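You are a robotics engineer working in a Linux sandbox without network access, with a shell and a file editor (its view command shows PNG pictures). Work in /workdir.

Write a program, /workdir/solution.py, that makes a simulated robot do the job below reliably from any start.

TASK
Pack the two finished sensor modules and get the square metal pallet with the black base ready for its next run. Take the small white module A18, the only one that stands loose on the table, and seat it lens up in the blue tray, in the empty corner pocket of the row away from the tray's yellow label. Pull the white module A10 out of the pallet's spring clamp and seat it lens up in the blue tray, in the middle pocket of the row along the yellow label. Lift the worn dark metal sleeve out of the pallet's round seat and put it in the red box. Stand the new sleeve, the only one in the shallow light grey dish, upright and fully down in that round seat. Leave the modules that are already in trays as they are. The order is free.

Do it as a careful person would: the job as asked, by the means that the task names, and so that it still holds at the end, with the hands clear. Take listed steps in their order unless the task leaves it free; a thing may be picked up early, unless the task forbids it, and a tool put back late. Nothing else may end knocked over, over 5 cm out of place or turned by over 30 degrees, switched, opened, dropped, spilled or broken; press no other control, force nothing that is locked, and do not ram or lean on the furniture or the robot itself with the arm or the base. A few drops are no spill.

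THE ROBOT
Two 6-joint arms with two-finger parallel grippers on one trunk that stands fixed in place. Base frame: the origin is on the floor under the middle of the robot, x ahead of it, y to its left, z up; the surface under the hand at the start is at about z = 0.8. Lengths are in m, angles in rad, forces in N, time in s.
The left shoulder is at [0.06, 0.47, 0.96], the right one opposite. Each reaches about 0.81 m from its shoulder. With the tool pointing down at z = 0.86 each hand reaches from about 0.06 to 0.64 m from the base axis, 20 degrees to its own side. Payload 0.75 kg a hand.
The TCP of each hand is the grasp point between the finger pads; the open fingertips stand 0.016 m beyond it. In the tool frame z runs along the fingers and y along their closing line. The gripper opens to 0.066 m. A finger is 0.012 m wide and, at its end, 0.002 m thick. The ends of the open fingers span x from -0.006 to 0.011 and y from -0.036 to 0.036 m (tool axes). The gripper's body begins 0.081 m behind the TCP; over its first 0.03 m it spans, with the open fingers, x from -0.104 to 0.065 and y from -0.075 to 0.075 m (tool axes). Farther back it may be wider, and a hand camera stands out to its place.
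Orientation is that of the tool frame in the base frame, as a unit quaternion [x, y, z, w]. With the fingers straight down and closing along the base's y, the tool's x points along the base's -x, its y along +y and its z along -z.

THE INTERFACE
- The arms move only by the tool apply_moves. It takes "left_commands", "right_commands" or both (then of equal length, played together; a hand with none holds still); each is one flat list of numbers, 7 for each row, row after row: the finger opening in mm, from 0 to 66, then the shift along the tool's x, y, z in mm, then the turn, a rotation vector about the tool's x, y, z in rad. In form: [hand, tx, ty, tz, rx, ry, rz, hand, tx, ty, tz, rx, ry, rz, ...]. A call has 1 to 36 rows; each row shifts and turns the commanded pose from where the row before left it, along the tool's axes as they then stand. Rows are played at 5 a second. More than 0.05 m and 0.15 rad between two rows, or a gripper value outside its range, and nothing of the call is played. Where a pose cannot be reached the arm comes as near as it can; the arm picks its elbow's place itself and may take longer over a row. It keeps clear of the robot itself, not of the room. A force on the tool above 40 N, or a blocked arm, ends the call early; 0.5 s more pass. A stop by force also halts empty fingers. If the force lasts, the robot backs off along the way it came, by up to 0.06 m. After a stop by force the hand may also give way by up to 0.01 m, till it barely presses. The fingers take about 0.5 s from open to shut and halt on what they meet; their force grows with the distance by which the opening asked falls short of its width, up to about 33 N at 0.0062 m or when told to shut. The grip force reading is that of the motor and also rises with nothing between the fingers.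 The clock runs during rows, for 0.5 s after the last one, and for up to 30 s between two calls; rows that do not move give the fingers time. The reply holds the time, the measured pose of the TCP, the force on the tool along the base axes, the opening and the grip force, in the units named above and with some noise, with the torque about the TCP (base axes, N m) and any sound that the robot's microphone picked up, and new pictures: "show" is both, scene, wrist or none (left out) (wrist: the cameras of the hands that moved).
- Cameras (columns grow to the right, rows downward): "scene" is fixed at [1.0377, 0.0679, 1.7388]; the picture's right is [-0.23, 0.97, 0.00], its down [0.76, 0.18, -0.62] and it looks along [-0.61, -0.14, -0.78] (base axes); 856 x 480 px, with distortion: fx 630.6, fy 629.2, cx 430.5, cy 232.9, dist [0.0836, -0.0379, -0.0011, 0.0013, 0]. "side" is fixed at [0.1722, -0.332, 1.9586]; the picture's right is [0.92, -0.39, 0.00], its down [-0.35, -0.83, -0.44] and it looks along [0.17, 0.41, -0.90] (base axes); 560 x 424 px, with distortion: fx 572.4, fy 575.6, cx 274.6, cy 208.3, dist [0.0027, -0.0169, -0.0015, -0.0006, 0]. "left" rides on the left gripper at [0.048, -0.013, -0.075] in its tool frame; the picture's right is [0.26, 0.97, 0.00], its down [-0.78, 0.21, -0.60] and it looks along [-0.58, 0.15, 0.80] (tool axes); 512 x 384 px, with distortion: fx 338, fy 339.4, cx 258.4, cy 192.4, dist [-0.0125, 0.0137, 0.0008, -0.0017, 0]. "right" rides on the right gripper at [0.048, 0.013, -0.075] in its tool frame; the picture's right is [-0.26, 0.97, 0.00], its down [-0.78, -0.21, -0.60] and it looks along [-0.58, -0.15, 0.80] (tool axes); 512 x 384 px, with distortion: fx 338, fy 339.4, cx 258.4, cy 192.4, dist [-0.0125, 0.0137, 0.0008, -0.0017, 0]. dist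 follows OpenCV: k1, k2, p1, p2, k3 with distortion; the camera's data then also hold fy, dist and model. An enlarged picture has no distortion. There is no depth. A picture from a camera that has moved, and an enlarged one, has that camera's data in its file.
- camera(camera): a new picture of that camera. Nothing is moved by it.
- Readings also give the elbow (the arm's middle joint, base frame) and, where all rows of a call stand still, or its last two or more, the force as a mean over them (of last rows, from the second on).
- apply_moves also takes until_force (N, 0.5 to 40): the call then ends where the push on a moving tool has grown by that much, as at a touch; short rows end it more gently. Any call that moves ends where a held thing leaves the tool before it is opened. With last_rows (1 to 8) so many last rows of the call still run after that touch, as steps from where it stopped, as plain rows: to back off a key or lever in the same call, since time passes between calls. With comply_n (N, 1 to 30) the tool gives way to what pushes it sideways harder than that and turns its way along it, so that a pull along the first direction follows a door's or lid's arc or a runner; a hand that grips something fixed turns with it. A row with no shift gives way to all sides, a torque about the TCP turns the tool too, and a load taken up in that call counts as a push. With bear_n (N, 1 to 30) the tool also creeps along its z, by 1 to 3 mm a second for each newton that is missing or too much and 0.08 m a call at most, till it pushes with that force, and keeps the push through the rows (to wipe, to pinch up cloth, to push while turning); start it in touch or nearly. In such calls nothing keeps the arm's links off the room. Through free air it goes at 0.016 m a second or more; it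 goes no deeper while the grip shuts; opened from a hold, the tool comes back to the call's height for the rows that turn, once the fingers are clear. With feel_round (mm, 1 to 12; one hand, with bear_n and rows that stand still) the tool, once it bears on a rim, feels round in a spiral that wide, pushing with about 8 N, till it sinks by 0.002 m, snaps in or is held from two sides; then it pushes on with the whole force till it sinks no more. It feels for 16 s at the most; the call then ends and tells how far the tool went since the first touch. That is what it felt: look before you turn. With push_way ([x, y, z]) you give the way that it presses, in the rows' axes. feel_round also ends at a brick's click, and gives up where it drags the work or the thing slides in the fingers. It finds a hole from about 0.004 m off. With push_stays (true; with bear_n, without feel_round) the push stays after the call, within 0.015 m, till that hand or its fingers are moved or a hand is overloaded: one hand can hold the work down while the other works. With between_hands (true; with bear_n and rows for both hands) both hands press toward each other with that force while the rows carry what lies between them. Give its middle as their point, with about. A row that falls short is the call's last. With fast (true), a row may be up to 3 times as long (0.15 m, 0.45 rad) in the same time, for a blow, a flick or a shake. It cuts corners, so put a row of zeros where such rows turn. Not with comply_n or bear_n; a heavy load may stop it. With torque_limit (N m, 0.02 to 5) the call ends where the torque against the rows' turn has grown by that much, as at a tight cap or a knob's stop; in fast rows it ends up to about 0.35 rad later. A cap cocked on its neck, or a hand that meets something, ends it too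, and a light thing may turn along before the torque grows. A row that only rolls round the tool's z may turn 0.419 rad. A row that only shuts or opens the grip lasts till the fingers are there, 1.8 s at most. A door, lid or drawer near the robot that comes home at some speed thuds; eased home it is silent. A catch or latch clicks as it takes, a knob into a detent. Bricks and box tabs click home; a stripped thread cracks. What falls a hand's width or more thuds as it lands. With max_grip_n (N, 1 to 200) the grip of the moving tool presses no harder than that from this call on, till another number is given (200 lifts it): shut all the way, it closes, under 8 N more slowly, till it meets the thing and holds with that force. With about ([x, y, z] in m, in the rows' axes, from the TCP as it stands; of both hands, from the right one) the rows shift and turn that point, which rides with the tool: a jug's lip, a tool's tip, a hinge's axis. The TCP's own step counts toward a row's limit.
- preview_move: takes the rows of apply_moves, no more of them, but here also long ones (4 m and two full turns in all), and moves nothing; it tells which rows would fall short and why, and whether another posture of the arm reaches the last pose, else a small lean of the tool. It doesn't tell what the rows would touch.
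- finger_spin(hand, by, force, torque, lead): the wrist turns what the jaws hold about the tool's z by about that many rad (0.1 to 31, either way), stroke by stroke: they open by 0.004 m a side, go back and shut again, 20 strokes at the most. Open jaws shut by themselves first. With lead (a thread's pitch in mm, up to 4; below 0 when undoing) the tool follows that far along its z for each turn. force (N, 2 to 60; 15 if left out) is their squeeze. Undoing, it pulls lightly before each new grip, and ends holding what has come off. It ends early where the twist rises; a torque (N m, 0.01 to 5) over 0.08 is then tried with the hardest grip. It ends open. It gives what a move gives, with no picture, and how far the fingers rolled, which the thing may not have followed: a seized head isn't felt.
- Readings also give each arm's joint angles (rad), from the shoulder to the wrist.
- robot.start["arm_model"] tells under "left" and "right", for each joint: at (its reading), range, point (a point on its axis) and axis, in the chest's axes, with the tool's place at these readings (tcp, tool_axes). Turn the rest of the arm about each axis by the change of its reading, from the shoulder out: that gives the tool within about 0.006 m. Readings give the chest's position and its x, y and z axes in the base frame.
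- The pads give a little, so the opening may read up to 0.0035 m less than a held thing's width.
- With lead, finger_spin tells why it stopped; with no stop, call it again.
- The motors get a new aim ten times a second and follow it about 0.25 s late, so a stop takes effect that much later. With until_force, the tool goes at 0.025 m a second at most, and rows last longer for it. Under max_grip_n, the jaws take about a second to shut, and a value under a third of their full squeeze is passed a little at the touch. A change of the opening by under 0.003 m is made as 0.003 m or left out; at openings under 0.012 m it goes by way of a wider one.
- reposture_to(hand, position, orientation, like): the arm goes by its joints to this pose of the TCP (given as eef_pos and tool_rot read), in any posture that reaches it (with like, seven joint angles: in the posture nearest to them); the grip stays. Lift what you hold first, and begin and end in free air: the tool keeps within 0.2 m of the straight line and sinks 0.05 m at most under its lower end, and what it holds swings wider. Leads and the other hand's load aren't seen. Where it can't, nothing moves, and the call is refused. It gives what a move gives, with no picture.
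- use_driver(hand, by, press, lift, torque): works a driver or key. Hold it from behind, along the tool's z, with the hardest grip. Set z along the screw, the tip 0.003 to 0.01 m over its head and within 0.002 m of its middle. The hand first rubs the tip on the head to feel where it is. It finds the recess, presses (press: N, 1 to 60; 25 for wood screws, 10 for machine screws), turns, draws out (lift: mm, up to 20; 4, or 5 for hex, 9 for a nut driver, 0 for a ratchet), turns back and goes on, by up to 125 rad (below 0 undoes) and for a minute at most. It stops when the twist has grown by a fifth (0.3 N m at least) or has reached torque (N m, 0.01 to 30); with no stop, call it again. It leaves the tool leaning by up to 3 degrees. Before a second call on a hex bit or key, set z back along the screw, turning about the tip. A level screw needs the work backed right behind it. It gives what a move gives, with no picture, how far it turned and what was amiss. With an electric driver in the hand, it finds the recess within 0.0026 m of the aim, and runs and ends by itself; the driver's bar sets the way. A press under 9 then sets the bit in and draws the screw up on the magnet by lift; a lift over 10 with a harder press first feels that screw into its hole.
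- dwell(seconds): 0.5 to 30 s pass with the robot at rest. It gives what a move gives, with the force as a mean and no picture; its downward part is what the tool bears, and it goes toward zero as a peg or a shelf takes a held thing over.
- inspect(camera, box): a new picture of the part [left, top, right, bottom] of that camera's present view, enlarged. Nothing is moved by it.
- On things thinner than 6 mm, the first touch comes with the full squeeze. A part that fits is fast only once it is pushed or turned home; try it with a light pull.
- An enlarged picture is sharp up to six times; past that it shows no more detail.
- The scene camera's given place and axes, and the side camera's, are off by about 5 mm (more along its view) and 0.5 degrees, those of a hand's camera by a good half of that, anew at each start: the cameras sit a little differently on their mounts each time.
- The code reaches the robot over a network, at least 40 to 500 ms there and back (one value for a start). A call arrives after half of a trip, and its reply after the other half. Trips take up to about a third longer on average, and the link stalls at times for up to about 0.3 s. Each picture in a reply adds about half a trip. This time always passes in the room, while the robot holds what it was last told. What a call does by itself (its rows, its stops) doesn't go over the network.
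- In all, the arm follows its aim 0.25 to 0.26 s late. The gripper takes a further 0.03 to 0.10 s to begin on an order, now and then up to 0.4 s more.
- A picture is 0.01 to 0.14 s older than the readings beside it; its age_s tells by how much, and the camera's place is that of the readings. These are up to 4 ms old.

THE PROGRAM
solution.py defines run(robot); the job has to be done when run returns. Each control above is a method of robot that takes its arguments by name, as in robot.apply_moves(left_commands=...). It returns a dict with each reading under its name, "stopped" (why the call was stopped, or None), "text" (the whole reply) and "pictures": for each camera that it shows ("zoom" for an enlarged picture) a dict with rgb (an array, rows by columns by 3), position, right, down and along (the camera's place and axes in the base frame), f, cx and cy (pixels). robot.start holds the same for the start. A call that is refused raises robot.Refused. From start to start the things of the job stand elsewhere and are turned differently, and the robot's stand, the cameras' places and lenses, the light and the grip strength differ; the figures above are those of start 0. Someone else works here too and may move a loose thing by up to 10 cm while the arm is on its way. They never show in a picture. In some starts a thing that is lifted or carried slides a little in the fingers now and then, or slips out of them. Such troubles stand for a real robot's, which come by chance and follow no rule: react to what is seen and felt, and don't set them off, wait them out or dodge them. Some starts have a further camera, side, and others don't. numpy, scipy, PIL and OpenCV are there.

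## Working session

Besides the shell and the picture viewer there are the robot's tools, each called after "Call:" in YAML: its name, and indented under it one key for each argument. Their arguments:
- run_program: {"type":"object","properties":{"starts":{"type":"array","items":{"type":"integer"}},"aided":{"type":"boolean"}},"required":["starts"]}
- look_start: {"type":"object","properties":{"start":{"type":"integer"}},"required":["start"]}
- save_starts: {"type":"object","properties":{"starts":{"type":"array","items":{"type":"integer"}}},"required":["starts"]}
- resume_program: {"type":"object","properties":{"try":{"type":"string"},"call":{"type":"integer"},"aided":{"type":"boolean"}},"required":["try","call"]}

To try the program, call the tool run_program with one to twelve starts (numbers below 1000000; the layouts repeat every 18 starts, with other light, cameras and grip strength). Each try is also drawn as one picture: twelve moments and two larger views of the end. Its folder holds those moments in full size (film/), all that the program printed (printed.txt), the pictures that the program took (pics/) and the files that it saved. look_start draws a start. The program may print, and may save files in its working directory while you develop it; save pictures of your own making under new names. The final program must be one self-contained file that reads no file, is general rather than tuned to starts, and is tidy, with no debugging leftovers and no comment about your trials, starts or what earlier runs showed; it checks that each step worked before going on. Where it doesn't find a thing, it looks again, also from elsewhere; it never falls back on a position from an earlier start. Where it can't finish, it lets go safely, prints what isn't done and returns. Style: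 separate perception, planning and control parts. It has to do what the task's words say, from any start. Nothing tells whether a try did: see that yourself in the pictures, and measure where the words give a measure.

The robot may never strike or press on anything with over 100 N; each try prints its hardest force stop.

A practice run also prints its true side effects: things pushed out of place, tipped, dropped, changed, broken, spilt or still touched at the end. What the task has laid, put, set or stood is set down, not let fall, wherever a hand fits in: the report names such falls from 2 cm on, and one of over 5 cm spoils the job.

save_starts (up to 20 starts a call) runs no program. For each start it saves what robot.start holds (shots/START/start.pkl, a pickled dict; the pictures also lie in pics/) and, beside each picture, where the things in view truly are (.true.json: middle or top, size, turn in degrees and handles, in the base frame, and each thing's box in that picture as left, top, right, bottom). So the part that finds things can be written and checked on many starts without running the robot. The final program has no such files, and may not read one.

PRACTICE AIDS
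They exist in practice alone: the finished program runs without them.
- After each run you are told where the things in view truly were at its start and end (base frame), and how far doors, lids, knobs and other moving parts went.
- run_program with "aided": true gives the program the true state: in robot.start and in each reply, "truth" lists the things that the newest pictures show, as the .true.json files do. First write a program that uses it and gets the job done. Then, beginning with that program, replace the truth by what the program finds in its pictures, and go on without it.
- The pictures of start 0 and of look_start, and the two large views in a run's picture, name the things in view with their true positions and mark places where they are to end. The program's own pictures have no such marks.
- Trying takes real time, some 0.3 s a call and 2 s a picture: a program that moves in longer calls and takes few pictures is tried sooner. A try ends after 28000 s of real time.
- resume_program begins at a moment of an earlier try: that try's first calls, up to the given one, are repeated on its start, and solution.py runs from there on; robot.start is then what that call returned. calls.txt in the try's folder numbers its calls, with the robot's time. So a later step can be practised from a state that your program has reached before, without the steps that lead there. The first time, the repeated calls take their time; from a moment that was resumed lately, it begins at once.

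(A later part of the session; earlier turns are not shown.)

```bash
cd /workdir && cat src/p5_world.py && cat src/p6_planning.py
```

```text
class Belief:
    """A Kalman filter over named poses and vectors.

    `ties` are dicts {name: matrix}, which give some error as a sum over the errors of the named values.
    """

    def __init__(self):
        self.values, self.spans, self.covariance = {}, {}, np.zeros((0, 0))

    def __getitem__(self, name):
        return self.values[name]

    def _matrix(self, ties, rows):
        H = np.zeros((rows, len(self.covariance)))
        for name, matrix in ties.items():
            H[:, self.spans[name]] = matrix
        return H

    def set(self, name, value, covariance, ties=None):
        size = len(covariance)
        if name not in self.spans:
            self.spans[name] = slice(len(self.covariance), len(self.covariance) + size)
            self.covariance = np.pad(self.covariance, (0, size))
        span, H = self.spans[name], self._matrix(ties or {}, size)
        shared = H @ self.covariance
        self.covariance[span], self.covariance[:, span] = shared, shared.T
        self.covariance[span, span] = shared @ H.T + covariance
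        self.values[name] = value

    def loosen(self, covariance, effects):
        """Allows for an unseen change, which moves each named value by its matrix in `effects`."""
        G = self._matrix({name: matrix.T for name, matrix in effects.items()}, len(covariance)).T
        self.covariance += G @ covariance @ G.T

    def covariance_of(self, ties):
        H = self._matrix(ties, 6)
        return H @ self.covariance @ H.T

    def learn(self, ties, before, step, after):
        """Takes in that the tied error, so far of covariance `before`, is `step` with covariance `after`."""
        gain = self.covariance @ self._matrix(ties, 6).T @ np.linalg.inv(before)
        self.covariance -= gain @ (before - after) @ gain.T
        self.covariance = (self.covariance + self.covariance.T) / 2
        change = gain @ step
        for name, value in self.values.items():
            part = change[self.spans[name]]
            self.values[name] = value @ twist(part) if value.ndim == 2 else value + part


def resting(T, shift, turn, sink=0.2 * MM, lean=0.15 * DEG):
    """Covariance, in a thing's axes, of its pose on a level surface."""
    A = adjoint(pose(rotation=T[:3, :3].T))
    return A @ spread((shift, shift, sink), (lean, lean, turn)) @ A.T


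class Hand:
    """What is known of one arm: its last reading, its camera's mount and what it holds."""

    def __init__(self, side, start):
        self.side = side
        self.joints, self.opening = read_joints(side, start), start[side + "_opening"]
        self.mount = self.given_mount = inverse(forward(side, self.joints)) @ View(start["pictures"][side]).pose
        self.mount_score = 0.2
        self.held = self.hold = self.sight = self.width = None
        self.palm = palm_solids(side)


class World:
    """Where the things and the hands truly are, as far as the pictures tell.

    The error of each arm is modelled as six joint offsets and a shift of its shoulder.
    """

    SEEN, CLEAR = 0.2, 0.3
    ARM_ERROR = np.diag(np.r_[np.array([1.0, 1.0, 1.5, 3.0, 3.0, 3.0]) * DEG, np.full(3, 4 * MM)] ** 2)

    def __init__(self, start):
        self.belief = Belief()
        self.kinds, self.hosts, self.rests, self.lost = {}, {}, {}, {}
        self.missed, self.clutter = [], Clutter()
        self.hands = {side: Hand(side, start) for side in SIDES}
        self.given = {name: View(start["pictures"][name]).pose for name in ("scene", "side")
                      if name in start["pictures"]}
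        for side in SIDES:
            self.forget(side)
        for name, T in self.given.items():
            self.belief.set(name, T, spread((5 * MM, 5 * MM, 8 * MM), 0.5 * DEG))
        for side in SIDES:
            self.calibrate(View(start["pictures"][side], side))

    def __getitem__(self, name):
        hand = self.holder(name)
        return self.tool(hand.side) @ hand.hold if hand else self.belief[name]

    def __contains__(self, name):
        return name in self.kinds

    # ---- the arms

    def frames(self, side, q=None):
        """True poses of upper arm, forearm and tool at these readings."""
        error = self.belief[side]
        return pose(error[6:]) @ links(side, (self.hands[side].joints if q is None else q) + error[:6])

    def tool(self, side, q=None):
        return self.frames(side, q)[2]

    def joints_for(self, side, T):
        """The readings at which the tool truly has these poses."""
        error = self.belief[side]
        return joints_for(side, pose(-error[6:]) @ T) - error[:6]

    def take_reading(self, reply):
        for side, hand in self.hands.items():
            joints = read_joints(side, reply)
            way = np.abs(joints - hand.joints)
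            if way.max() > 0.002:
                drift = np.r_[0.0008 + 0.01 * way + 0.003 * way[:5].max(), np.full(3, 0.0002 + 0.002 * way.max())]
                self.belief.loosen(np.diag(drift ** 2), {side: np.eye(9)})
            hand.joints, hand.opening = joints, reply[side + "_opening"]

    def forget(self, side):
        self.belief.set(side, np.zeros(9), self.ARM_ERROR)

    def distrust(self, side):
        self.belief.loosen(self.ARM_ERROR / 12, {side: np.eye(9)})

    def arm_solids(self, side):
        hand, (upper, fore, tool) = self.hands[side], self.frames(side)
        return [solid.moved(tool) for solid in hand.palm + finger_solids(hand.opening)] + [
            Solid.box((-35, 85), (-50, 50), (-60, 330)).moved(upper),
            Solid.box((-30, 30), (-45, 45), (-30, 320)).moved(fore)]

    # ---- the things

    def holder(self, name):
        return next((hand for hand in self.hands.values() if hand.held == name), None)

    def lying_about(self):
        return [name for name in self.kinds if not self.holder(name)]

    def hulls(self, but=None):
        return [solid.moved(self[name]) for name in self.lying_about() if name != but
                for solid in self.kinds[name].hull]

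    def enter(self, name, kind, T, covariance, host=None):
        """Notes a thing; one that rests on a host shares the host's error."""
        ties = {host: adjoint(inverse(T) @ self[host])} if host else None
        self.kinds[name], self.hosts[name] = kind, host
        self.belief.set(name, T, covariance, ties)
        for guest, (guest_kind, stance) in self.lost.pop(name, {}).items():
            self.enter(guest, guest_kind, T @ stance, resting(stance, 1.5 * MM, 3 * DEG), name)

    def ground(self, point):
        """The thing that would bear what stands at a point, or None for the table."""
        for host in FLOORS:
            if host in self and (np.abs(apply(inverse(self[host]), point)) < self.kinds[host].corners.max(axis=0))[:2].all():
                return host
        return None

    def note_rest(self, name):
        host = self.hosts[name]
        self.rests[name] = host, inverse(self[host]) @ self[name] if host else self[name]

    def guests(self, host):
        return [name for name in self.lying_about() if self.hosts[name] == host]

    def unsettle(self, name, shift, turn):
        """Allows for a thing having slid and turned on its ground, with all that rests on it."""
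        effects = {other: adjoint(inverse(self[other]) @ self[name]) for other in [name] + self.guests(name)}
        self.belief.loosen(resting(self[name], shift, turn), effects)

    def lose(self, name):
        """Takes a thing off the map, with what rests on it; its last pose is kept."""
        hand = self.holder(name)
        if hand:
            self.belief.values[name], hand.held = self[name], None
        else:
            self.note_rest(name)
        self.lost[name] = {guest: (self.kinds.pop(guest), inverse(self[name]) @ self[guest])
                           for guest in self.guests(name)}
        self.missed.append((name, self[name][:2, 3]))
        self.kinds.pop(name)

    def proof(self, name, T):
        """The evidence that a small thing needs to count as found at T; more where it was missed again and again."""
        times = sum(other == name and np.linalg.norm(T[:2, 3] - place) < 0.015 for other, place in self.missed)
        return SMALL[name].proof + 0.08 * max(times - 1, 0)

    # ---- the cameras

    def view(self, camera, picture):
        view = View(picture, camera)
        self.aim(view)
        return view

    def aim(self, view, but=None):
        """Gives the view its camera's pose as now believed, and the bodies in its way."""
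        hand = self.hands.get(view.camera)
        if hand:
            tool = self.tool(hand.side)
            view.pose = tool @ hand.mount
            view.screens = [solid.moved(tool) for solid in finger_solids(hand.opening)]
        else:
            view.pose = self.belief[view.camera]
            view.screens = [solid for side in SIDES for solid in self.arm_solids(side)]
        for name, kind in self.kinds.items():
            if name != but:
                view.screens += [solid.moved(self[name]) for solid in kind.shape.solids]

    def camera_ties(self, camera, T, q=None):
        """How the camera's error seems to move a thing at T."""
        if camera in self.given:
            return {camera: -adjoint(inverse(T) @ self.belief[camera])}
        q = self.hands[camera].joints if q is None else q
        tool = self.tool(camera, q)
        J = np.c_[jacobian(camera, q + self.belief[camera][:6]), np.vstack([tool[:3, :3].T, np.zeros((3, 3))])]
        return {camera: -adjoint(inverse(T) @ tool) @ J}

    def try_pose(self, view, kind, T, covariance, ties=None):
        """Fits a thing that may be at T, without believing it yet."""
        ties = {**self.camera_ties(view.camera, T), **(ties or {})}
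        blur = spread(0.15 * MM + 0.002 * kind.radius, (1 * MM / kind.radius + 0.01) * 0.1)
        prior = Fit(T, self.belief.covariance_of(ties) + covariance + blur)
        return prior, locate(view, kind.shape, prior), ties

    def observe(self, view, name, least=SEEN, within=np.inf):
        """Looks for a known thing near its believed pose, and learns from it; whether it is seen."""
        self.aim(view, but=name)
        prior, fit, ties = self.try_pose(view, self.kinds[name], self[name], 0, {name: np.eye(6)})
        if not self.kinds[name].period:
            fit.pose = fit.pose @ standing(0, 0, -difference(prior.pose, fit.pose)[5], 0)
        step = difference(prior.pose, fit.pose)
        if fit.score < least or fit.count < 25 or np.linalg.norm(step[:3]) > within:
            return False
        self.belief.learn(ties, prior.covariance, step, fit.covariance)
        seen = inverse(view.pose) @ fit.pose
        self.aim(view, but=name)
        if np.linalg.norm(step[:3]) > 4 * MM:
            rest = difference(inverse(view.pose) @ self[name], seen)
            self.belief.learn(ties, prior.covariance, rest, prior.covariance)
        return True

    def observe_widely(self, view, name):
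        """Looks farther out for a thing, as if it had been nudged or the arm's error had changed."""
        kept = self.belief.covariance.copy()
        self.distrust(view.camera)
        self.unsettle(name, 4 * MM, 6 * DEG)
        seen = self.observe(view, name, least=self.CLEAR, within=0.015)
        if not seen:
            self.belief.covariance = kept
        return seen

    def doubt(self, side, q, name):
        """How far off a thing may be from where the hand, at these joint readings, would expect it."""
        ties = {**self.camera_ties(side, self[name], q), name: np.eye(6)}
        return math.sqrt(np.linalg.eigvalsh(self.belief.covariance_of(ties)[:3, :3]).max())

    def in_sight(self, view, name):
        """The share of a thing's edges that the view should show."""
        self.aim(view, but=name)
        return Outline(view, self.kinds[name].shape, self[name], most=100).share

    def calibrate(self, view):
        """Finds how the camera sits on its hand, from the outlines of the empty fingers."""
        hand = self.hands[view.camera]
        view.pose, view.screens = hand.given_mount, []
        A = adjoint(view.pose)
        fit = locate(view, finger_shape(hand.opening), Fit(np.eye(4), A @ spread(3 * MM, 0.3 * DEG) @ A.T))
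        if fit.score > hand.mount_score:
            hand.mount, hand.mount_score = inverse(fit.pose) @ view.pose, fit.score
        self.aim(view)
        return fit

    def take_hold(self, view, name):
        """Notes that the hand has closed on a thing, and how that looks from its camera."""
        self.note_rest(name)
        self._note_hold(view, name, self[name])

    def _note_hold(self, view, name, T):
        hand = self.hands[view.camera]
        self.aim(view, but=name)
        hand.sight, hand.width = as_seen(view, self.kinds[name].shape, T), hand.opening
        hand.held, hand.hold, self.hosts[name] = name, inverse(self.tool(hand.side)) @ T, None

    def _feel(self, ties, axis, shift):
        """Takes in that a touch has shown the tied error's shift along one axis."""
        before = self.belief.covariance_of(ties) + spread(0.5 * MM, 0.1 * DEG)
        gain = before[axis] / (before[axis, axis] + (0.3 * MM) ** 2)
        self.belief.learn(ties, before, gain * shift, before - np.outer(gain, before[axis]))

    def touch(self, side, level):
        """Learns the arm's error in height from what it holds having met the ground at this level."""
        T = pose(self[self.hands[side].held][:3, 3])
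        self._feel(self.camera_ties(side, T), 2, T[2, 3] - level)

    def centre(self, side, name, T):
        """Learns from fingers that have shut on a thing that it is centred, as with the tool at T in its frame."""
        between = self[name] @ T @ pose(TIP)
        ties = {**self.camera_ties(side, between), name: adjoint(inverse(between) @ self[name])}
        self._feel(ties, 1, -(inverse(self.tool(side)) @ between)[1, 3])

    def let_go(self, view, host, level):
        """Notes how a thing has settled as the fingers opened: upright on a level, or otherwise."""
        hand = self.hands[view.camera]
        name, T = hand.held, self[hand.held]
        self.aim(view, but=name)
        upright = levelled(T, level)
        settled = locate(view, hand.sight, Fit(upright, resting(upright, MM, 2 * DEG, 0.6 * MM, 0.7 * DEG)))
        askew = locate(view, hand.sight, Fit(T, spread(2.5 * MM, 7 * DEG)))
        hand.held = None
        if settled.evidence > askew.evidence - 0.15:
            T = levelled(settled.pose, level)
            self.enter(name, self.kinds[name], T, resting(T, 0.7 * MM, DEG), host)
        else:
            self.enter(name, self.kinds[name], askew.pose, spread(MM, 3 * DEG), host)

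    def observe_held(self, view, in_touch):
        """Follows the held thing where the view clearly shows that it has slid down or swung in the fingers.

        A sleeve, which is held by its middle, hardly swings unless it touches something.
        """
        hand = self.hands[view.camera]
        self.aim(view, but=hand.held)
        A = adjoint(inverse(hand.hold) @ pose(TIP))
< truncated lines 328-552 >
... def __init__(self, world):
        self.world = world
        self.random = np.random.default_rng(0)
        self.failures, self.intent = {side: [] for side in SIDES}, None

    def intend(self, side, T):
        self.intent = side, T

    def failed(self):
        """Notes that the work at the intended tool pose went wrong, so that others are preferred from now on."""
        if self.intent:
            self.failures[self.intent[0]].append(self.intent[1])
        self.intent = None

    def _awkwardness(self, side, T):
        """What it costs to work at tool poses of any array shape, leaving the things aside."""
        q = self.world.joints_for(side, np.stack([T, backed(T, self.BACK), shifted(T, self.LIFT * EZ)]))
        tilt = np.arccos(np.clip(-T[..., 2, 2], -1, 1))
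        sight = unit(TIP - self.world.hands[side].mount[:3, 3])
        grazing = np.arccos(np.clip(-T[..., 2, :3] @ sight, -1, 1))
        cost = ((tilt / (28 * DEG)) ** 2 + (np.maximum(grazing - 45 * DEG, 0) / (25 * DEG)) ** 2 + strain(q).max(axis=0)
                + 0.02 * (q[0, ..., 5] - self.world.hands[side].joints[5]) ** 2)
        for failure in self.failures[side]:
            D = inverse(failure) @ T
            cost += 2.5 * (np.linalg.norm(D[..., :3, 3], axis=-1) < 0.03) * (np.trace(D, axis1=-2, axis2=-1) > 3.8)
        return np.where(in_reach(q).all(axis=0) & (tilt < 63 * DEG) & (np.abs(T[..., 2, 1]) < 0.48), cost, np.inf)

    def _tightness(self, room, place, grasp):
        """What it costs to work with a grasp at a place, for the things that stand round it or hide it."""
        T = place @ grasp.pose
        poses = np.stack([T, backed(T, 0.4 * self.BACK), backed(T, self.BACK), shifted(T, self.LIFT * EZ)])
        least = np.full(3, np.inf)
        for q in self.world.joints_for(room.side, poses):
            least = np.minimum(least, room.slack(q))
            if least[1] < 0 or least[0] < -1.5 * MM:
                return np.inf
        tips, rest, above = least
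        eye = apply(T, self.world.hands[room.side].mount[:3, 3])
        return (max(-tips, 0) / MM + 3 * max(1 - rest / (9 * MM), 0) ** 2 + min(max(0.005 - above, 0) / 0.005, 5)
                + 8 * room.hides(eye, apply(place, 0.01 * EZ)))

    def _rooms(self, name, caution):
        """Gives, for a grasp of a thing, the room that its arm has with the fingers open."""
        rooms = functools.cache(lambda side, width: Room(
            self.world, side, width + self.SPREAD, self.world.hulls(name), name, caution, self.SPREAD))
        return lambda grasp: rooms(grasp.side, grasp.width)

    def _easiest(self, T, grasps, rooms, most):
        """For each arm, the easiest of the grasps that can take a thing at T."""
        found = []
        for side in SIDES:
            own = [grasp for grasp in grasps if grasp.side == side]
            costs = self._awkwardness(side, T @ np.array([grasp.pose for grasp in own])) + [g.roughness for g in own]
            easiest = (own[index] for index in np.argsort(costs)[:np.isfinite(costs).sum()])
            found += itertools.islice((grasp for grasp in easiest if self._tightness(rooms(grasp), T, grasp) < 8), most)
        return found

    def _free_spots(self, name, turns):
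        """Places on the bare table, well away from the things but no nearer to its edges than they are."""
        world, clutter = self.world, self.world.clutter
        corners = {other: apply(world[other], world.kinds[other].corners) for other in world.lying_about()}
        feet = np.vstack([points[points[:, 2] < TABLE + 0.01, :2] for points in corners.values()])
        ground = ConvexHull(np.vstack([feet, feet * (0, 1) + (feet[:, 0].min() + 0.02, 0)]))
        free = cv2.erode(np.uint8(clutter.bare), np.ones((7, 7))).astype(bool)[::3, ::3]
        spots = np.c_[clutter.places[::3, ::3][free], np.full(free.sum(), TABLE + 2 * MM)]
        spots = spots[(spots[:, :2] @ ground.equations[:, :2].T + ground.equations[:, 2]).max(axis=1) < 0]
        for other in set(corners) - {name}:
            for solid in world.kinds[other].hull:
                spots = spots[solid.moved(world[other]).distance(spots) > 0.04]
        places = [Place(None, standing(x, y)) for x, y, _ in thinned(spots, 36)] + [Place("pallet", PALLET_TOP)]
        return [place.turned(turn) for place in places for turn in turns]

    def refuge(self, side):
        """The easiest free place for what a hand holds."""
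        world, hand = self.world, self.world.hands[side]
        grasp = Grasp(side, inverse(hand.hold), hand.opening)
        room = self._rooms(hand.held, 1.0)(grasp)
        places = self._free_spots(hand.held, np.arange(0, 360, 15) * DEG)
        poses = np.array([place.pose(world) for place in places])
        costs = self._awkwardness(side, poses @ grasp.pose)
        for index in np.argsort(costs)[:np.isfinite(costs).sum()]:
            if self._tightness(room, poses[index], grasp) < 8:
                return places[index]
        return Place(*world.rests[hand.held])

    def _cheapest(self, costs, known, tightness):
        """The first two legs of the cheapest way from place 0 to place 1, straight or with one stop; or None.

        A leg is a grasp, a place and a turn. Costs that are not `known` get their tightness added as needed.
        """
        while True:
            best = costs.min(axis=2)
            there, onward = best[:, :1] + best, best + best[:, 1:2] + self.DETOUR
            onward[:, 1] = 0
            totals = there.min(axis=0) + onward.min(axis=0)
            stop = 1 + totals[1:].argmin()
            if not np.isfinite(totals[stop]):
                return None
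            first, second = there[:, stop].argmin(), onward[:, stop].argmin()
            legs = [(first, 0), (first, stop)] + [(second, stop), (second, 1)] * int(stop > 1)
            legs = [(g, p, costs[g, p].argmin()) for g, p in legs]
            if all(known[leg] for leg in legs):
                return legs[:2]
            for leg in legs:
                if not known[leg]:
                    costs[leg], known[leg] = costs[leg] + tightness(*leg), True

    def carriage(self, name, goal):
        """The next grasp for a thing, and where to put it with that: at the goal, or where it can be taken anew."""
        return self._carriage(name, goal, 1.0) or self._carriage(name, goal, 0.3)

    def _carriage(self, name, goal, caution):
        world, kind, rooms = self.world, self.world.kinds[name], self._rooms(name, caution)
        grasps = [grasp for grasp in (MODULE_GRASPS if kind is MODULE else SLEEVE_GRASPS) if not grasp.roughness]
        holder = world.holder(name)
        if holder:
            grasps.insert(0, Grasp(holder.side, inverse(holder.hold), holder.opening))
        elif kind is MODULE and (caution < 1 or not world.hosts[name]):
            grasps += self._easiest(world[name], [grasp for grasp in MODULE_GRASPS if grasp.roughness], rooms, 25)
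        places = [Place(None, world[name]), goal]
        places += self._free_spots(name, np.arange(0, 360, 30) * DEG if kind.period else [0])
        if kind.period:
            turns = np.array([(0, math.pi * (place is goal)) for place in places])
        else:
            turns = np.tile(np.arange(0, 360, 15) * DEG, (len(places), 1))
        poses = np.array([[place.turned(turn).pose(world) for turn in row] for place, row in zip(places, turns)])
        costs = np.full((len(grasps),) + turns.shape, np.inf)
        for grasp, row in zip(grasps, costs):
            row[:2] = self._awkwardness(grasp.side, poses[:2] @ grasp.pose) + grasp.roughness
            if np.isfinite(row).any() or holder and grasp is grasps[0]:
                row[2:] = self._awkwardness(grasp.side, poses[2:] @ grasp.pose)
        costs[:, 1] *= 2.5 if goal.leeway < 3 * MM else 1
        known = np.zeros(costs.shape, bool)
        if holder:
            costs[1:, 0], costs[0, 0], known[0, 0] = np.inf, 0, True
        legs = self._cheapest(costs, known, lambda g, p, t: self._tightness(rooms(grasps[g]), poses[p, t], grasps[g]))
        if legs is None:
            return None
        taken, put = turns[legs[0][1:]], turns[legs[1][1:]]
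        return grasps[legs[0][0]].turned(taken), places[legs[1][1]].turned(put - taken)

    def _free_shifts(self, name):
        """Short straight ways over the table along which a module touches nothing."""
        world = self.world
        start, solids = world[name][:3, 3] + 2 * MM * EZ, world.hulls(name)
        for length, angle in itertools.product((0.025, 0.05, 0.075, 0.1), np.arange(0, 360, 20) * DEG):
            shift = rot(angle * EZ) @ EX * length
            way = start + np.linspace(0, 1, 11)[:, None] * shift
            gaps = np.min([solid.distance(way) for solid in solids], axis=0)
            if (gaps.min() > min(0.028, gaps[0] - 0.5 * MM) and gaps[-1] > 0.03
                    and world.clutter.at(world.clutter.heights, way[5:]).max() < 0.005):
                yield shift

    def haul(self, name):
        """A pinch for a module that no grasp reaches, and the tool's pose where it has come within reach; or None."""
        return self._haul(name, 1.0) or self._haul(name, 0.3)

    def _haul(self, name, caution):
        T, rooms = self.world[name], self._rooms(name, caution)
        pinches = self._easiest(T, PINCHES, rooms, 6)
        grasps, count = pinches + [grasp for grasp in MODULE_GRASPS if not grasp.roughness], len(pinches)
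        poses = np.array([T, T] + [shifted(T, shift) @ standing(0, 0, turn, 0) for shift in self._free_shifts(name)
                                   for turn in np.arange(-40, 41, 20) * DEG])
        costs = np.array([self._awkwardness(g.side, poses @ g.pose) + g.roughness for g in grasps])[..., None]
        known = np.zeros(costs.shape, bool)
        costs[:count, 1], costs[count:, 0], costs[count:, 1], known[count:, 1] = np.inf, np.inf, 0, True

        def tightness(g, p, _):
            passed = [T @ twist(difference(T, poses[p]) * share) for share in ((0.5, 1) if g < count else (1,))]
            return max(self._tightness(rooms(grasps[g]), place, grasps[g]) for place in passed)

        legs = self._cheapest(costs, known, tightness)
        return legs and (grasps[legs[0][0]], poses[legs[1][1]] @ grasps[legs[0][0]].pose)

    def room(self, side):
        world = self.world
        return Room(world, side, world.hands[side].opening, world.hulls() + world.arm_solids(SIDES[side == "left"]))

    def roomiest(self, side, poses, costs, wanted):
        """The joints for the cheapest of these tool poses, counting in how crowded they are."""
        room, best = self.room(side), (np.inf, None)
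        joints = self.world.joints_for(side, np.array(poses))
        costs = costs + strain(joints)
        for index in np.argsort(costs):
            if costs[index] < best[0] and in_reach(joints[index]):
                crowding = room.crowding(joints[index], wanted)
                if crowding < 1 and costs[index] + 5 * crowding < best[0]:
                    best = costs[index] + 5 * crowding, joints[index]
        if best[1] is None:
            raise Trouble(f"no free place for the {side} hand")
        return best[1]

    def standoff(self, side, T):
        """Joints for a pose near T that leaves room for what is not yet known and keeps the work in view."""
        shifts = np.array(list(itertools.product(*[np.arange(-3, 4) * 0.012] * 2, (0, 0.012, 0.03))))
        costs = np.linalg.norm(shifts, axis=1) / 0.02 + np.maximum(-shifts @ T[:3, 0], 0) / 0.008
        return self.roomiest(side, [shifted(T, shift) for shift in shifts], costs, 0.022)

    def viewpoint(self, side, point, distance):
        """Joints at which the hand's camera has a free view of a point."""
        hand = self.world.hands[side]
        sight = hand.mount[:3, :3] @ unit([0, -0.2, 1])
        outward = unit((point - SHOULDER[side]) * (1, 1, 0))
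        room = self.room(side)
        poses, costs = [], []
        for yaw, tilt, scale in itertools.product(np.arange(12) * 30 * DEG, np.arange(4) * 15 * DEG, (1, 1.3, 1.7)):
            R = rot(tilt * np.cross(outward, EZ)) @ rot(yaw * EZ) @ POINTING_DOWN
            eye = point - scale * distance * R @ sight
            if not room.hides(eye, point + 0.03 * EZ):
                poses.append(pose(eye - R @ hand.mount[:3, 3], R))
                travel = np.abs(self.world.joints_for(side, poses[-1]) - hand.joints).max()
                costs.append((angle_between(R @ sight, -EZ) / (35 * DEG)) ** 2 + 3 * (scale - 1) + 0.3 * travel)
        if not poses:
            raise Trouble("no free view")
        return self.roomiest(side, poses, costs, 0.04)

    def _detours(self, side, start, end):
        def aside(share, up, inward):
            T = self.world.tool(side, start + share * (end - start))
            toward = unit((SHOULDER[side] - T[:3, 3]) * (1, 1, 0))
            return np.clip(self.world.joints_for(side, shifted(T, up * EZ + inward * toward)), LOWEST + 0.1, HIGHEST - 0.1)

        yield [start, end]
        for up, inward in itertools.product((0.015, 0.035, 0.06, 0.1, 0.16), (0, 0.04, 0.1, 0.18)):
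            for shares in ((0.5,), (0,), (1,), (0, 1), (0.2, 0.8)):
                yield [start] + [aside(share, up, inward) for share in shares] + [end]

    def _scatter(self, start, end):
        for _ in range(150):
            sway = self.random.normal(size=(2, 6)) * (0.3, 0.3, 0.4, 0.15, 0.3, 0.3) * self.random.uniform(0.2, 1)
            yield [start, *np.clip(np.array([start, end]) + sway, LOWEST + 0.1, HIGHEST - 0.1), end]

    def route(self, side, end):
        """Corners, as joint angles, of a short way to the end that keeps clear of everything."""
        room, start = self.room(side), self.world.hands[side].joints
        ends = [room.crowding(q, 0.025) for q in (start, end)]

        def length(corners):
            tips = self.world.tool(side, between(corners, 0.3))[:, :3, 3]
            return np.linalg.norm(np.diff(tips, axis=0), axis=1).sum() + 0.02 * np.abs(np.diff(corners, axis=0)).sum()

        best = (np.inf, None)
        for candidates in (self._detours(side, start, end), self._scatter(start, end)):
            for cost, corners in sorted(((length(corners), corners) for corners in candidates), key=lambda pair: pair[0]):
                if cost >= best[0]:
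                    break
                path = between(corners, 0.04)
                for q in path[self.random.permutation(len(path))]:
                    crowding = room.crowding(q, 0.025)
                    allowed = max(0.85, *(at - 2 * np.abs(q - near).max() + 0.05 for at, near in zip(ends, (start, end))))
                    cost += np.inf if crowding > allowed else 0.12 * crowding ** 2
                    if cost >= best[0]:
                        break
                else:
                    best = cost, corners
            if best[1] is not None:
                return best[1]
        raise Trouble(f"no free way for the {side} arm")
```

```bash
cd /workdir && sed -n 318,357p src/p5_world.py && sed -n 1,185p src/p6_planning.py
```

```text
            self.enter(name, self.kinds[name], askew.pose, spread(MM, 3 * DEG), host)

    def observe_held(self, view, in_touch):
        """Follows the held thing where the view clearly shows that it has slid down or swung in the fingers.

        A sleeve, which is held by its middle, hardly swings unless it touches something.
        """
        hand = self.hands[view.camera]
        self.aim(view, but=hand.held)
        A = adjoint(inverse(hand.hold) @ pose(TIP))

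        def fit(covariance):
            return locate(view, hand.sight, Fit(self[hand.held], A @ covariance @ A.T))

        is_module = self.kinds[hand.held] is MODULE
        down = np.r_[self.tool(hand.side)[2, :3] * (3 * MM, 0, 3 * MM), 0, 0, 0]
        swing = (8 if is_module else 4 if in_touch else 1.5) * DEG
        play = spread((0.7 * MM, 0.3 * MM, 0.7 * MM), (DEG, swing, DEG)) + np.outer(down, down)
        still, slid = fit(spread(0.15 * MM, 0.3 * DEG)), fit(play)
        if is_module and max(still.evidence, slid.evidence) < self.CLEAR:
            slid = fit(5 * play)
        if max(still.evidence, slid.evidence) < self.SEEN or hand.opening < hand.width - 5 * MM:
            self._find_in_hand(view)
        elif slid.evidence > max(still.evidence + (0.12 if in_touch else 0.035), self.CLEAR):
            hand.hold = inverse(self.tool(hand.side)) @ slid.pose

    def _find_in_hand(self, view):
        """Finds the held thing anew. A module may have slid so far that the fingers have shut on its lens tube."""
        hand = self.hands[view.camera]
        kind, tool = self.kinds[hand.held], self.tool(hand.side)
        by_tube = kind is MODULE and hand.opening < 17 * MM
        off_centre = apply(hand.hold, np.array([LENS, 0, 20] if by_tube else [0, 0, 10]) * MM)[1]
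        T = shifted(self[hand.held], -off_centre * tool[:3, 1])
        A = adjoint(inverse(T) @ tool @ pose(TIP))
        play = A @ spread((2 * MM, 2 * MM if by_tube else 0.4 * MM, 2 * MM), 4 * DEG) @ A.T
        drops = (8, 12, 16) if hand.opening < hand.width - 5 * MM else (0, 4)
        fit = max((locate(view, kind.shape, Fit(shifted(T, -drop * MM * EZ), play)) for drop in drops),
                  key=lambda fit: fit.evidence)
        if fit.evidence > self.SEEN:
            self._note_hold(view, hand.held, fit.pose)


# ======================================================================== planning

class Trouble(Exception):
    """A step did not come out as it should."""


class Impasse(Trouble):
    """Trying again would not help."""


class Lost(Trouble):
    """A thing has to be looked for anew."""

    def __init__(self, name, why="is not where it was"):
        super().__init__(f"{name} {why}")
        self.name = name


class Place:
    """Where a thing is to stand: a pose on a host, or on the table, with a rim of some height round it."""

    def __init__(self, host, stance, rim=0.0, leeway=5 * MM):
        self.host, self.stance, self.rim, self.leeway = host, stance, rim, leeway

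    def pose(self, world):
        return world[self.host] @ self.stance if self.host else self.stance

    def holds(self, world, name):
        """Whether a thing stands here, upright and fully down."""
        T = inverse(self.pose(world)) @ world[name]
        return np.linalg.norm(T[:2, 3]) < self.leeway + 1.5 * MM and abs(T[2, 3]) < 2 * MM and lean(T) < 4 * DEG

    def turned(self, angle):
        return Place(self.host, self.stance @ standing(0, 0, angle, 0), self.rim, self.leeway)


class Tub(Place):
    """A place where a thing may lie in any way."""

    def __init__(self, host):
        super().__init__(host, pose(FLOORS[host] * EZ), leeway=12 * MM)

    def holds(self, world, name):
        return world.hosts[name] == self.host


class Aim:
    """Where to aim within a rim, given the offsets at which a thing did not go in."""

    def __init__(self, leeway, sight):
        line = np.linspace(-4 * MM, 4 * MM, 21)
        self.leeway, self.errors = leeway, np.array(list(itertools.product(line, line)))
        along = self.errors @ unit(sight[:2])
        self.odds = np.exp(-0.5 * (((self.errors ** 2).sum(axis=1) - 0.7 * along ** 2) / (0.7 * MM) ** 2))

    def _fits(self, offsets):
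        excess = np.linalg.norm(offsets[..., None, :] + self.errors, axis=-1) - self.leeway
        return 1 / (1 + np.exp(excess / (0.2 * MM)))

    def best(self):
        return np.append(self.errors[(self._fits(self.errors) @ self.odds).argmax()], 0)

    def failed(self, offset):
        self.odds *= 1.02 - self._fits(offset[:2])


class Grasp:
    """An arm, the pose of its tool in a thing's frame, and the thing's width between the fingers.

    Its `roughness` is a cost, for fingers that do not lie flat on the sides of a module's body.
    """

    def __init__(self, side, T, width, roughness=0.0):
        self.side, self.pose, self.width, self.roughness = side, T, width, roughness

    def turned(self, angle):
        return Grasp(self.side, standing(0, 0, angle, 0) @ self.pose, self.width, self.roughness)


def grasps_from(ways, overreach=0):
    """Grasps by either arm at every tilt, for ways given as turn, lowest point (mm), width (mm) and roughness.

    A tilted pad reaches past that point by the overreach, so that a thin round part cannot squirt out.
    """
    grasps = []
    for side, (turn, lowest, width, roughness), tilt in itertools.product(SIDES, ways, np.arange(-60, 61, 5) * DEG):
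        R = rot(turn * EZ) @ rot(tilt * EY) @ POINTING_DOWN
        tip = (lowest + overreach * R[:, 2] * (1, 1, 0) + 5 * abs(math.sin(tilt)) * EZ) * MM
        grasps.append(Grasp(side, pose(tip - R @ TIP, R), width * MM, roughness))
    return grasps


def module_grasps():
    """A module is taken by its body, whose sides the fingers may meet askew, or by its lens tube."""
    body, tube = [], []
    for flip in (0, math.pi):
        for turn, width, most in ((flip, 22, 36), (flip + math.pi / 2, 34, 12)):
            body += [(turn + askew, (0, 0, 5.2), width / math.cos(askew) + 10 * abs(askew), abs(askew) / (8 * DEG))
                     for askew in np.arange(-most, most + 1, 12) * DEG]
        tube += [(FLEX + flip + askew * DEG, (LENS, 0, 19), 9.6, 4 + abs(askew) / 12) for askew in (-12, 0, 12)]
    return grasps_from(body) + grasps_from(tube, overreach=5)


MODULE_GRASPS, SLEEVE_GRASPS = module_grasps(), grasps_from([(0, (0, 0, 10), 14.6, 0)])
# A pinch on the lens tube from any side may catch the flex cable, and so is not fit to carry a module high.
PINCHES = [pinch for overreach, roughness in ((5, 1), (1, 5)) for pinch in grasps_from(
    [(FLEX + turn, (LENS, 0, 19.5), 14.6, roughness + 3 * math.sin(turn) ** 2) for turn in np.arange(0, 360, 10) * DEG],
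    overreach)]


def backed(T, distance):
    return T @ pose(-distance * EZ)


def surface_points(solids, spacing):
    points = []
    for solid in solids:
        for corners in solid.corners[ConvexHull(solid.corners).simplices]:
            n = math.ceil(1.5 * np.linalg.norm(corners - np.roll(corners, 1, axis=0), axis=1).max() / spacing)
            points.append(np.array([(i, j, n - i - j) for i in range(n + 1) for j in range(n + 1 - i)]) @ corners / n)
    points = np.vstack(points)
    spaced = points[np.unique(np.round(points / spacing), axis=0, return_index=True)[1]]
    return np.vstack([spaced] + [solid.corners for solid in solids])


FINGER_POINTS = np.vstack([surface_points(finger_solids(0)[:1], 4 * MM), surface_points(finger_solids(0)[1:2], 9 * MM)])
PALM_POINTS = {side: surface_points(palm_solids(side), 14 * MM) for side in SIDES}


class Room:
    """Tells how freely one arm stands among the things."""

    def __init__(self, world, side, opening, solids, but=None, caution=1.0, stroke=0.0):
        self.world, self.side, self.solids = world, side, [PLATFORM] + solids
        self.bounds = np.array([(solid.corners.min(axis=0), solid.corners.max(axis=0)) for solid in self.solids])
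        tip = FINGER_POINTS[FINGER_POINTS[:, 2] > TIP[2] - 5 * MM]
        finger = np.vstack([FINGER_POINTS, tip - stroke / 4 * EY]) + opening / 2 * EY
        self.points = np.vstack([finger, finger * (1, -1, 1), PALM_POINTS[side]])
        hand = world.hands[side]
        if hand.held and hand.held != but:
            self.points = np.vstack([self.points, apply(hand.hold, world.kinds[hand.held].corners)])
        self.depths = np.maximum(TIP[2] - self.points[:, 2], 0)
        self.margins = np.r_[0.4 * MM + caution * 0.05 * self.depths, np.full(8, 0.06)]
        self.at_tips = np.r_[self.depths < 12 * MM, np.zeros(8, bool)]

    def slack(self, q):
        """Spare room at the fingertips and at the rest of the arm, and the room above unknown things."""
        _, fore, tool = self.world.frames(self.side, q)
        points = np.vstack([apply(tool, self.points), apply(fore, np.linspace(0, FOREARM, 8)[:, None] * EZ)])
        heights = points[:, 2] - TABLE
        distances = heights.copy()
        near = ((self.bounds[:, 0] < points.max(axis=0) + 0.1) & (self.bounds[:, 1] > points.min(axis=0) - 0.1)).all(axis=1)
        for index in np.flatnonzero(near):
            close = points[:, 2] - self.margins < self.bounds[index, 1, 2] + 0.04
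            distances[close] = np.minimum(distances[close], self.solids[index].distance(points[close]))
        distances -= self.margins
        unknown = self.world.clutter.at(self.world.clutter.heights, points)
        return (distances[self.at_tips].min(), distances[~self.at_tips].min(),
                np.where(unknown > 0, heights - unknown, 1).min())

    def hides(self, eye, point):
        return any(solid.hides(eye, point[None], 0)[0] for solid in self.solids)

    def crowding(self, q, wanted):
        """From 0, with the wanted room all round, to 1 where the arm is about to touch something."""
        tips, rest, above = self.slack(q)
        return max(0, 1 - min(tips, rest) / wanted, min(0.7, 0.6 - above / 0.025))


def in_reach(q):
    return within_limits(q, 0.08) & (q[..., 2] > STRAIGHT_ELBOW + 0.36)


def strain(q):
    """What it costs to stand with the elbow nearly straight or the wrist far turned."""
    stretch = np.maximum(0.8 + STRAIGHT_ELBOW - q[..., 2], 0)
    twisted, rolled = np.abs(q[..., 3]), np.abs(q[..., 5])
    return ((stretch / 0.18) ** 2 + 0.5 * np.maximum(twisted - 0.5, 0)
            + 0.02 * rolled ** 2 + (np.maximum(rolled - 2.6, 0) / 0.2) ** 2)


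def between(corners, step):
    """Joint angles along straight stretches between the corners, at most `step` apart."""
```

```bash
cd /workdir && cat src/p2_shape.py && sed -n 1,240p src/p4_perception.py
```

```text
# ======================================================================== shapes

# How the colour (log RGB) inside an edge differs from the colour outside; zeros if not known.
ANY = np.zeros(3)
BRIGHT = unit([1, 1, 1])
DARK = -BRIGHT
GREEN = unit([-0.8, 0.7, -0.1])
DEEP_GREEN = unit([-1, -0.4, -0.7])
BLUE = unit([-1, -0.2, 0.7])
YELLOW = unit([1, 0.5, -0.8])
RED = unit([0.5, -0.8, -0.8])
# Some edges only show where their outward side faces the eye, others only where it faces away.
NEAR, FAR = 1, -1


class Shape:
    """What a thing looks like: points along its edges, and the bodies that can hide them.

    Each edge keeps the `detail` in force when it was added: how wide the feature is that it bounds.
    """

    def __init__(self, spacing):
        self.spacing = spacing
        self.detail = 100
        self.rows = np.zeros((0, 14))
        self.solids = []
        self.barrels = []
        self.patches = []

    @staticmethod
    def _rows(points, along, outward, tone, only=0, detail=100):
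        parts = np.broadcast_arrays(points * MM, unit(along), unit(outward), tone)
        return np.c_[np.hstack(parts), np.tile((only, detail * MM), (len(points), 1))]

    def _add(self, *edge):
        self.rows = np.vstack([self.rows, self._rows(*edge, self.detail)])

    def _count(self, length):
        return max(2, round(length / self.spacing))

    def line(self, a, b, outward=EZ, tone=ANY, trim=0.5, only=0):
        a, b = np.array(a, float), np.array(b, float)
        length = np.linalg.norm(b - a)
        count = self._count(length - 2 * trim)
        steps = trim + (np.arange(count) + 0.5) / count * (length - 2 * trim)
        self._add(a + steps[:, None] * unit(b - a), b - a, outward, tone, only)

    def rectangle(self, xs, ys, z, tone=ANY, trim=0.5, below=False, sides="xXyY", only=0):
        """The outline of a level face; with below, the lower edges of four upright faces."""
        (x0, x1), (y0, y1) = xs, ys
        edges = {"x": ((x0, y0, z), (x0, y1, z), -EX), "X": ((x1, y0, z), (x1, y1, z), EX),
                 "y": ((x0, y0, z), (x1, y0, z), -EY), "Y": ((x0, y1, z), (x1, y1, z), EY)}
        for a, b, outward in (edges[side] for side in sides):
            self.line(a, b, -EZ if below else outward, tone, trim, only)

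    def circle(self, x, y, z, radius, tone=ANY, only=0, droop=0.0):
        """A level circle; with droop, more of it counts as facing away from an eye above it."""
        count = max(8, self._count(2 * math.pi * radius))
        angles = np.arange(count) * 2 * math.pi / count
        radial = np.c_[np.cos(angles), np.sin(angles), np.zeros(count)]
        self._add((x, y, z) + radius * radial, np.cross(EZ, radial), radial - droop * EZ, tone, only)

    def corners(self, x, y, zs, tone=ANY):
        """The upright edges of a block about the z axis, where they are part of its outline."""
        for sx, sy in itertools.product((1, -1), repeat=2):
            for outward in (sx * EX, sy * EY):
                self.line((sx * x, sy * y, zs[0]), (sx * x, sy * y, zs[1]), outward, tone, 0, FAR)

    def block(self, xs, ys, zs, top=ANY, foot=ANY, upright=True, trim=0.5):
        self.solids.append(Solid.box(xs, ys, zs))
        if top is not None:
            self.rectangle(xs, ys, zs[1], top, trim)
        if foot is not None:
            self.rectangle(xs, ys, zs[0], foot, trim, below=True)
        if upright:
            for x, y in itertools.product(xs, ys):
                self.line((x, y, zs[0]), (x, y, zs[1]), EX, ANY, trim)

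    def barrel(self, x, y, radius, zs, tone=ANY):
        """An upright cylinder, whose outline depends on where it is seen from."""
        self.solids.append(Solid.round(x, y, radius, zs))
        self.barrels.append((np.array([x, y, 0.0]) * MM, radius * MM, zs, tone))

    def paint(self, xs, ys, z, hue):
        """A level patch whose colour (log RGB) leans well toward a hue."""
        grid = itertools.product(np.linspace(*xs, 4), np.linspace(*ys, 8), [z])
        self.patches.append((np.array(list(grid)) * MM, hue))

    def edges_from(self, eye):
        """Rows of (point, direction, outward, tone, near or far, detail) as seen from the eye."""
        rows = [self.rows]
        for centre, radius, (z0, z1), tone in self.barrels:
            toward = (eye - centre) * (1, 1, 0)
            cosine = radius / max(np.linalg.norm(toward), 1e-6)
            if cosine > 0.7:
                continue
            count = self._count(z1 - z0)
            heights = z0 + (np.arange(count) + 0.5) / count * (z1 - z0)
            for sine in (math.sqrt(1 - cosine ** 2), -math.sqrt(1 - cosine ** 2)):
                outward = cosine * unit(toward) + sine * np.cross(EZ, unit(toward))
                points = (centre + radius * outward) / MM + heights[:, None] * EZ
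                rows.append(self._rows(points, EZ, outward, tone))
        return np.vstack(rows)


# ======================================================================== perception

class View:
    """A picture with its camera. Other bodies that stand in the way go into `screens`."""

    def __init__(self, picture, camera=None):
        self.camera = camera
        self.rgb = np.asarray(picture["rgb"])
        axes = np.array([picture["right"], picture["down"], picture["along"]], float).T
        u, _, vt = np.linalg.svd(axes)
        self.pose = pose(picture["position"], u @ vt)
        self.focal = np.array([picture["f"], picture.get("fy", picture["f"])], float)
        self.centre = np.array([picture["cx"], picture["cy"]], float) - 0.5
        self.lens = np.array(picture.get("dist", np.zeros(5)), float)
        self.size = np.array(self.rgb.shape[1::-1])
        self.tones = np.log(self.rgb.astype(np.float32) + 20)
        self.screens = []
        self._slopes = {}

    def project(self, points):
        """Pixels of points, and their depths."""
        local = (np.asarray(points, float) - self.pose[:3, 3]) @ self.pose[:3, :3]
        depth = local[..., 2]
        x, y = np.clip(np.moveaxis(local[..., :2], -1, 0) / np.maximum(depth, 1e-4), -5, 5)
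        k1, k2, p1, p2, k3 = self.lens
        r2 = np.minimum(x * x + y * y, 1.3)
        radial = 1 + r2 * (k1 + r2 * (k2 + r2 * k3))
        bent = np.stack([x * radial + 2 * p1 * x * y + p2 * (r2 + 2 * x * x),
                         y * radial + 2 * p2 * x * y + p1 * (r2 + 2 * y * y)], axis=-1)
        return bent * self.focal + self.centre, depth

    def on_level(self, pixels, z):
        """Where the lines of sight through these pixels meet the level z."""
        matrix = np.array([[self.focal[0], 0, self.centre[0]], [0, self.focal[1], self.centre[1]], [0, 0, 1]])
        flat = cv2.undistortPoints(np.asarray(pixels, float).reshape(-1, 1, 2), matrix, self.lens)[:, 0]
        rays = np.c_[flat, np.ones(len(flat))] @ self.pose[:3, :3].T
        eye = self.pose[:3, 3]
        return eye + rays * ((z - eye[2]) / np.minimum(rays[:, 2], -0.05))[:, None]

    def inside(self, pixels, margin=2):
        return ((pixels >= margin) & (pixels <= self.size - 1 - margin)).all(axis=-1)

    def screened(self, points):
        hidden = np.zeros(len(points), bool)
        for solid in self.screens:
            hidden |= solid.hides(self.pose[:3, 3], points, 0.4 * MM)
        return hidden

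    def slopes(self, blur):
        """Steps of the tones along the columns and the rows, for edges of this width."""
        if blur not in self._slopes:
            soft = cv2.GaussianBlur(self.tones, (0, 0), blur)
            gain = 2.5 * math.hypot(blur, 1.0) / 8
            self._slopes[blur] = (cv2.Sobel(soft, cv2.CV_32F, 1, 0) * gain,
                                  cv2.Sobel(soft, cv2.CV_32F, 0, 1) * gain)
        return self._slopes[blur]


def sample(image, pixels):
    """The image's values at pixels of any array shape."""
    flat = pixels.reshape(-1, 2).astype(np.float32)
    padded = np.vstack([flat, np.zeros((-len(flat) % 512, 2), np.float32)]).reshape(-1, 512, 2)
    values = cv2.remap(image, padded, None, cv2.INTER_LINEAR, borderMode=cv2.BORDER_CONSTANT)
    return values.reshape(padded.shape[0] * 512, -1)[:len(flat)].reshape(pixels.shape[:-1] + (-1,))


def thinned(items, most):
    return items[np.linspace(0, len(items) - 1, most).astype(int)] if len(items) > most else items


class Outline:
    """The edge points of a shape that a view shows, with the shape at a given pose."""

    def __init__(self, view, shape, T, most=700, blur=1.0, clipped=True):
        eye = apply(inverse(T), view.pose[:3, 3])
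        rows = shape.edges_from(eye)
        sight = unit(eye - rows[:, :3])
        keep = np.abs((sight * rows[:, 3:6]).sum(axis=1)) < 0.93
        keep &= (sight * rows[:, 6:9]).sum(axis=1) * rows[:, 12] >= 0.08 * np.abs(rows[:, 12])
        pixels, depth = view.project(apply(T, rows[:, :3]))
        widths = rows[:, 13] * np.abs((np.cross(rows[:, 3:6], rows[:, 6:9]) * sight).sum(axis=1))
        keep = np.flatnonzero(keep & (widths * view.focal[0] > 2 * blur * depth))
        keep = thinned(keep, 3 * most)
        for solid in shape.solids:
            keep = keep[~solid.hides(eye, rows[keep, :3] + 0.3 * MM * sight[keep], -0.15 * MM)]
        whole = max(len(keep), 1)
        if clipped:
            keep = keep[(depth[keep] > 0.03) & view.inside(pixels[keep], 3)]
            keep = keep[~view.screened(apply(T, rows[keep, :3]))]
        rows, self.share = rows[thinned(keep, most)], len(keep) / whole
        self.view, self.rows, self.tones = view, rows, rows[:, 9:12]
        self.place(T)

    def __len__(self):
        return len(self.rows)

    def place(self, T):
        self.points = apply(T, self.rows[:, :3])
        self.pixels, self.depth = self.view.project(self.points)
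        along, outward = (self.view.project(apply(T, self.rows[:, :3] + 1e-4 * self.rows[:, k:k + 3]))[0]
                          - self.pixels for k in (3, 6))
        normals = unit(along[:, ::-1] * (1, -1))
        self.normals = normals * np.where((normals * outward).sum(axis=1) < 0, -1, 1)[:, None]

    def steps(self, pixels, blur):
        """Step of the tones across each edge point (points, trials, 2), and how large it is along."""
        gx, gy = (sample(image, pixels) for image in self.view.slopes(blur))
        nx, ny = self.normals.T[:, :, None, None].astype(np.float32)
        across, along = gx * nx + gy * ny, gx * ny - gy * nx
        signed = -(across * self.tones[:, None].astype(np.float32)).sum(axis=2)
        across = np.where(self.tones.any(axis=1)[:, None], signed, np.linalg.norm(across, axis=2))
        return across, np.linalg.norm(along, axis=2)

    def likeness(self, pixels, blur):
        """From about -1 to 1: how well the picture shows each edge point at each trial pixel."""
        across, along = self.steps(pixels, blur)
        return (across - along) / (np.abs(across) + along + 0.15)

    def matches(self, reach, blur=0.8):
        """For each point, how far out along its normal the picture's edge lies, and a weight."""
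        offsets = np.arange(-math.ceil(2.5 * reach) - 1, math.ceil(2.5 * reach) + 1.01, 0.5)
        across, along = self.steps(self.pixels[:, None] + offsets[:, None] * self.normals[:, None], blur)
        before, here, after = across[:, :-2], across[:, 1:-1], across[:, 2:]
        peak = (here > before) & (here >= after) & (here > 0.04)
        found = offsets[1:-1] + 0.25 * (after - before) / np.maximum(2 * here - before - after, 1e-6)
        clear = np.clip((here - along[:, 1:-1]) / (np.abs(here) + 0.15), 0, 1)
        weight = np.where(peak, clear ** 2 * np.exp(-0.5 * np.minimum((found / reach) ** 2, 60)), 0)
        total = weight.sum(axis=1)
        return (weight * np.where(peak, found, 0)).sum(axis=1) / (total + 1e-9), total / (total + 0.15)

    def gradients(self, T):
        """How each point moves along its normal, in pixels, with a small motion of the shape."""
        view = self.view
        local = apply(inverse(view.pose), self.points)
        depth = np.maximum(local[:, 2], 0.02)
        pull = self.normals * view.focal / depth[:, None]
        pull = np.c_[pull, -(pull * local[:, :2]).sum(axis=1) / depth]
        pull = pull @ view.pose[:3, :3].T @ T[:3, :3]
        return np.c_[pull, np.cross(self.rows[:, :3], pull)]


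class Fit:
    """A pose with its covariance; how well, how many and what share of the edge points are seen there."""

    def __init__(self, T, covariance, score=0.0, count=0, share=0.0):
        self.pose, self.covariance, self.score, self.count, self.share = T, covariance, score, count, share

    @property
    def evidence(self):
        return self.score * math.sqrt(self.share)


def refine(view, shape, prior, start=None, reach=4.0):
    """Pulls the shape's edges onto the picture's, weighed against the prior."""
    T = prior.pose if start is None else start
    belief = np.linalg.inv(prior.covariance)
    information = belief
    for width in np.geomspace(reach, 0.9, 4):
        outline = Outline(view, shape, T)
        if len(outline) < 12:
            return Fit(prior.pose, prior.covariance)
        noise = np.hypot(1.2, 0.4 * MM * view.focal[0] / outline.depth)
        for _ in range(3):
            offsets, weights = outline.matches(width)
            J = outline.gradients(T)
            weighted = J.T * (weights / noise ** 2)
            information = belief + weighted @ J
            T = T @ twist(np.linalg.solve(information, weighted @ offsets - belief @ difference(prior.pose, T)))
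            outline.place(T)
    score = outline.likeness(outline.pixels[:, None], 1.0).mean()
    return Fit(T, np.linalg.inv(information), float(score), len(outline), outline.share)


def as_seen(view, shape, T):
    """The edges of a shape at T that the view shows clearly, each put exactly where it is shown."""
    outline = Outline(view, shape, T)
    for reach in (1.2, 0.7, 0.5):
        offsets, _ = outline.matches(reach)
        shifts = outline.normals * (offsets * outline.depth / view.focal[0])[:, None]
        outline.rows[:, :3] += shifts @ view.pose[:3, :2].T @ T[:3, :3]
        outline.place(T)
    seen = Shape(shape.spacing)
    seen.rows = outline.rows[outline.likeness(outline.pixels[:, None], 1.0)[:, 0] > 0.3]
    seen.rows[:, 12] = 0
    return seen


def best_shifts(view, shape, T, reach, blur, count=1):
    """Slides the shape's outline over the picture; the best (likeness, pose) pairs."""
    outline = Outline(view, shape, T, most=160, blur=blur)
    if len(outline) < 12:
        return []
    line = np.arange(-math.ceil(reach / blur), math.ceil(reach / blur) + 1) * blur
    shifts = np.stack(np.meshgrid(line, line), axis=-1)
    scores = outline.likeness(outline.pixels[:, None] + shifts.reshape(1, -1, 2), blur).mean(axis=0)
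    scores = scores.reshape(shifts.shape[:2])
    peaks = np.argwhere(scores >= cv2.dilate(scores, np.ones((3, 3))))
    peaks = peaks[np.argsort(-scores[tuple(peaks.T)])[:count]]
    scale = outline.depth.mean() / view.focal
    return [(scores[i, j], shifted(T, view.pose[:3, :2] @ (shifts[i, j] * scale))) for i, j in peaks]


def locate(view, shape, prior):
    """The best fit of a shape within the reach of the prior."""
    T, C = prior.pose, prior.covariance
    outline = Outline(view, shape, T, most=60, clipped=False)
    if not len(outline) or not view.inside(outline.pixels, -150).any():
        return Fit(T, C)
    J = outline.gradients(T)[view.inside(outline.pixels, -150)]
    doubt = min(math.sqrt(np.percentile(((J @ C) * J).sum(axis=1), 80)), 50)
    starts, blur = [T], 1.0
    if doubt > 1.5:
        size = np.ptp(np.clip(outline.pixels, 0, view.size), axis=0).max() / 2
        blur = float(np.clip(round(min(doubt / 2, size / 12), 0), 1, 3))
        centre = outline.rows[:, :3].mean(axis=0)
        variances, axes = np.linalg.eigh(C[3:, 3:])
        found = best_shifts(view, shape, T, 3 * doubt, blur, 2)
        for variance, axis in zip(variances[1:], axes.T[1:]):
            step = 2.5 * blur / max(size, 10)
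            for angle in np.arange(step, min(2.2 * math.sqrt(variance), 8.5 * step), step):
                for turn in (angle * axis, -angle * axis):
                    about_centre = pose(centre) @ pose(rotation=rot(turn)) @ pose(-centre)
                    found += best_shifts(view, shape, T @ about_centre, 3 * doubt, blur)
        starts += [start for _, start in sorted(found, key=lambda pair: -pair[0])[:3]]
    belief = np.linalg.inv(C)

    def merit(fit):
        step = difference(T, fit.pose)
        return fit.evidence - 0.002 * step @ belief @ step

    return max((refine(view, shape, prior, start, 2 * blur) for start in starts), key=merit)


def overhead(view, xs, ys, z, cell):
    """The view redrawn as if the camera looked straight down, and which of its pixels are real."""
    eye = view.pose[:3, 3]
    x, y = np.meshgrid(np.arange(*xs, cell), np.arange(*ys, cell), indexing="ij")
    pixels, depth = view.project(np.stack([x, y, np.full_like(x, z)], axis=-1))
```

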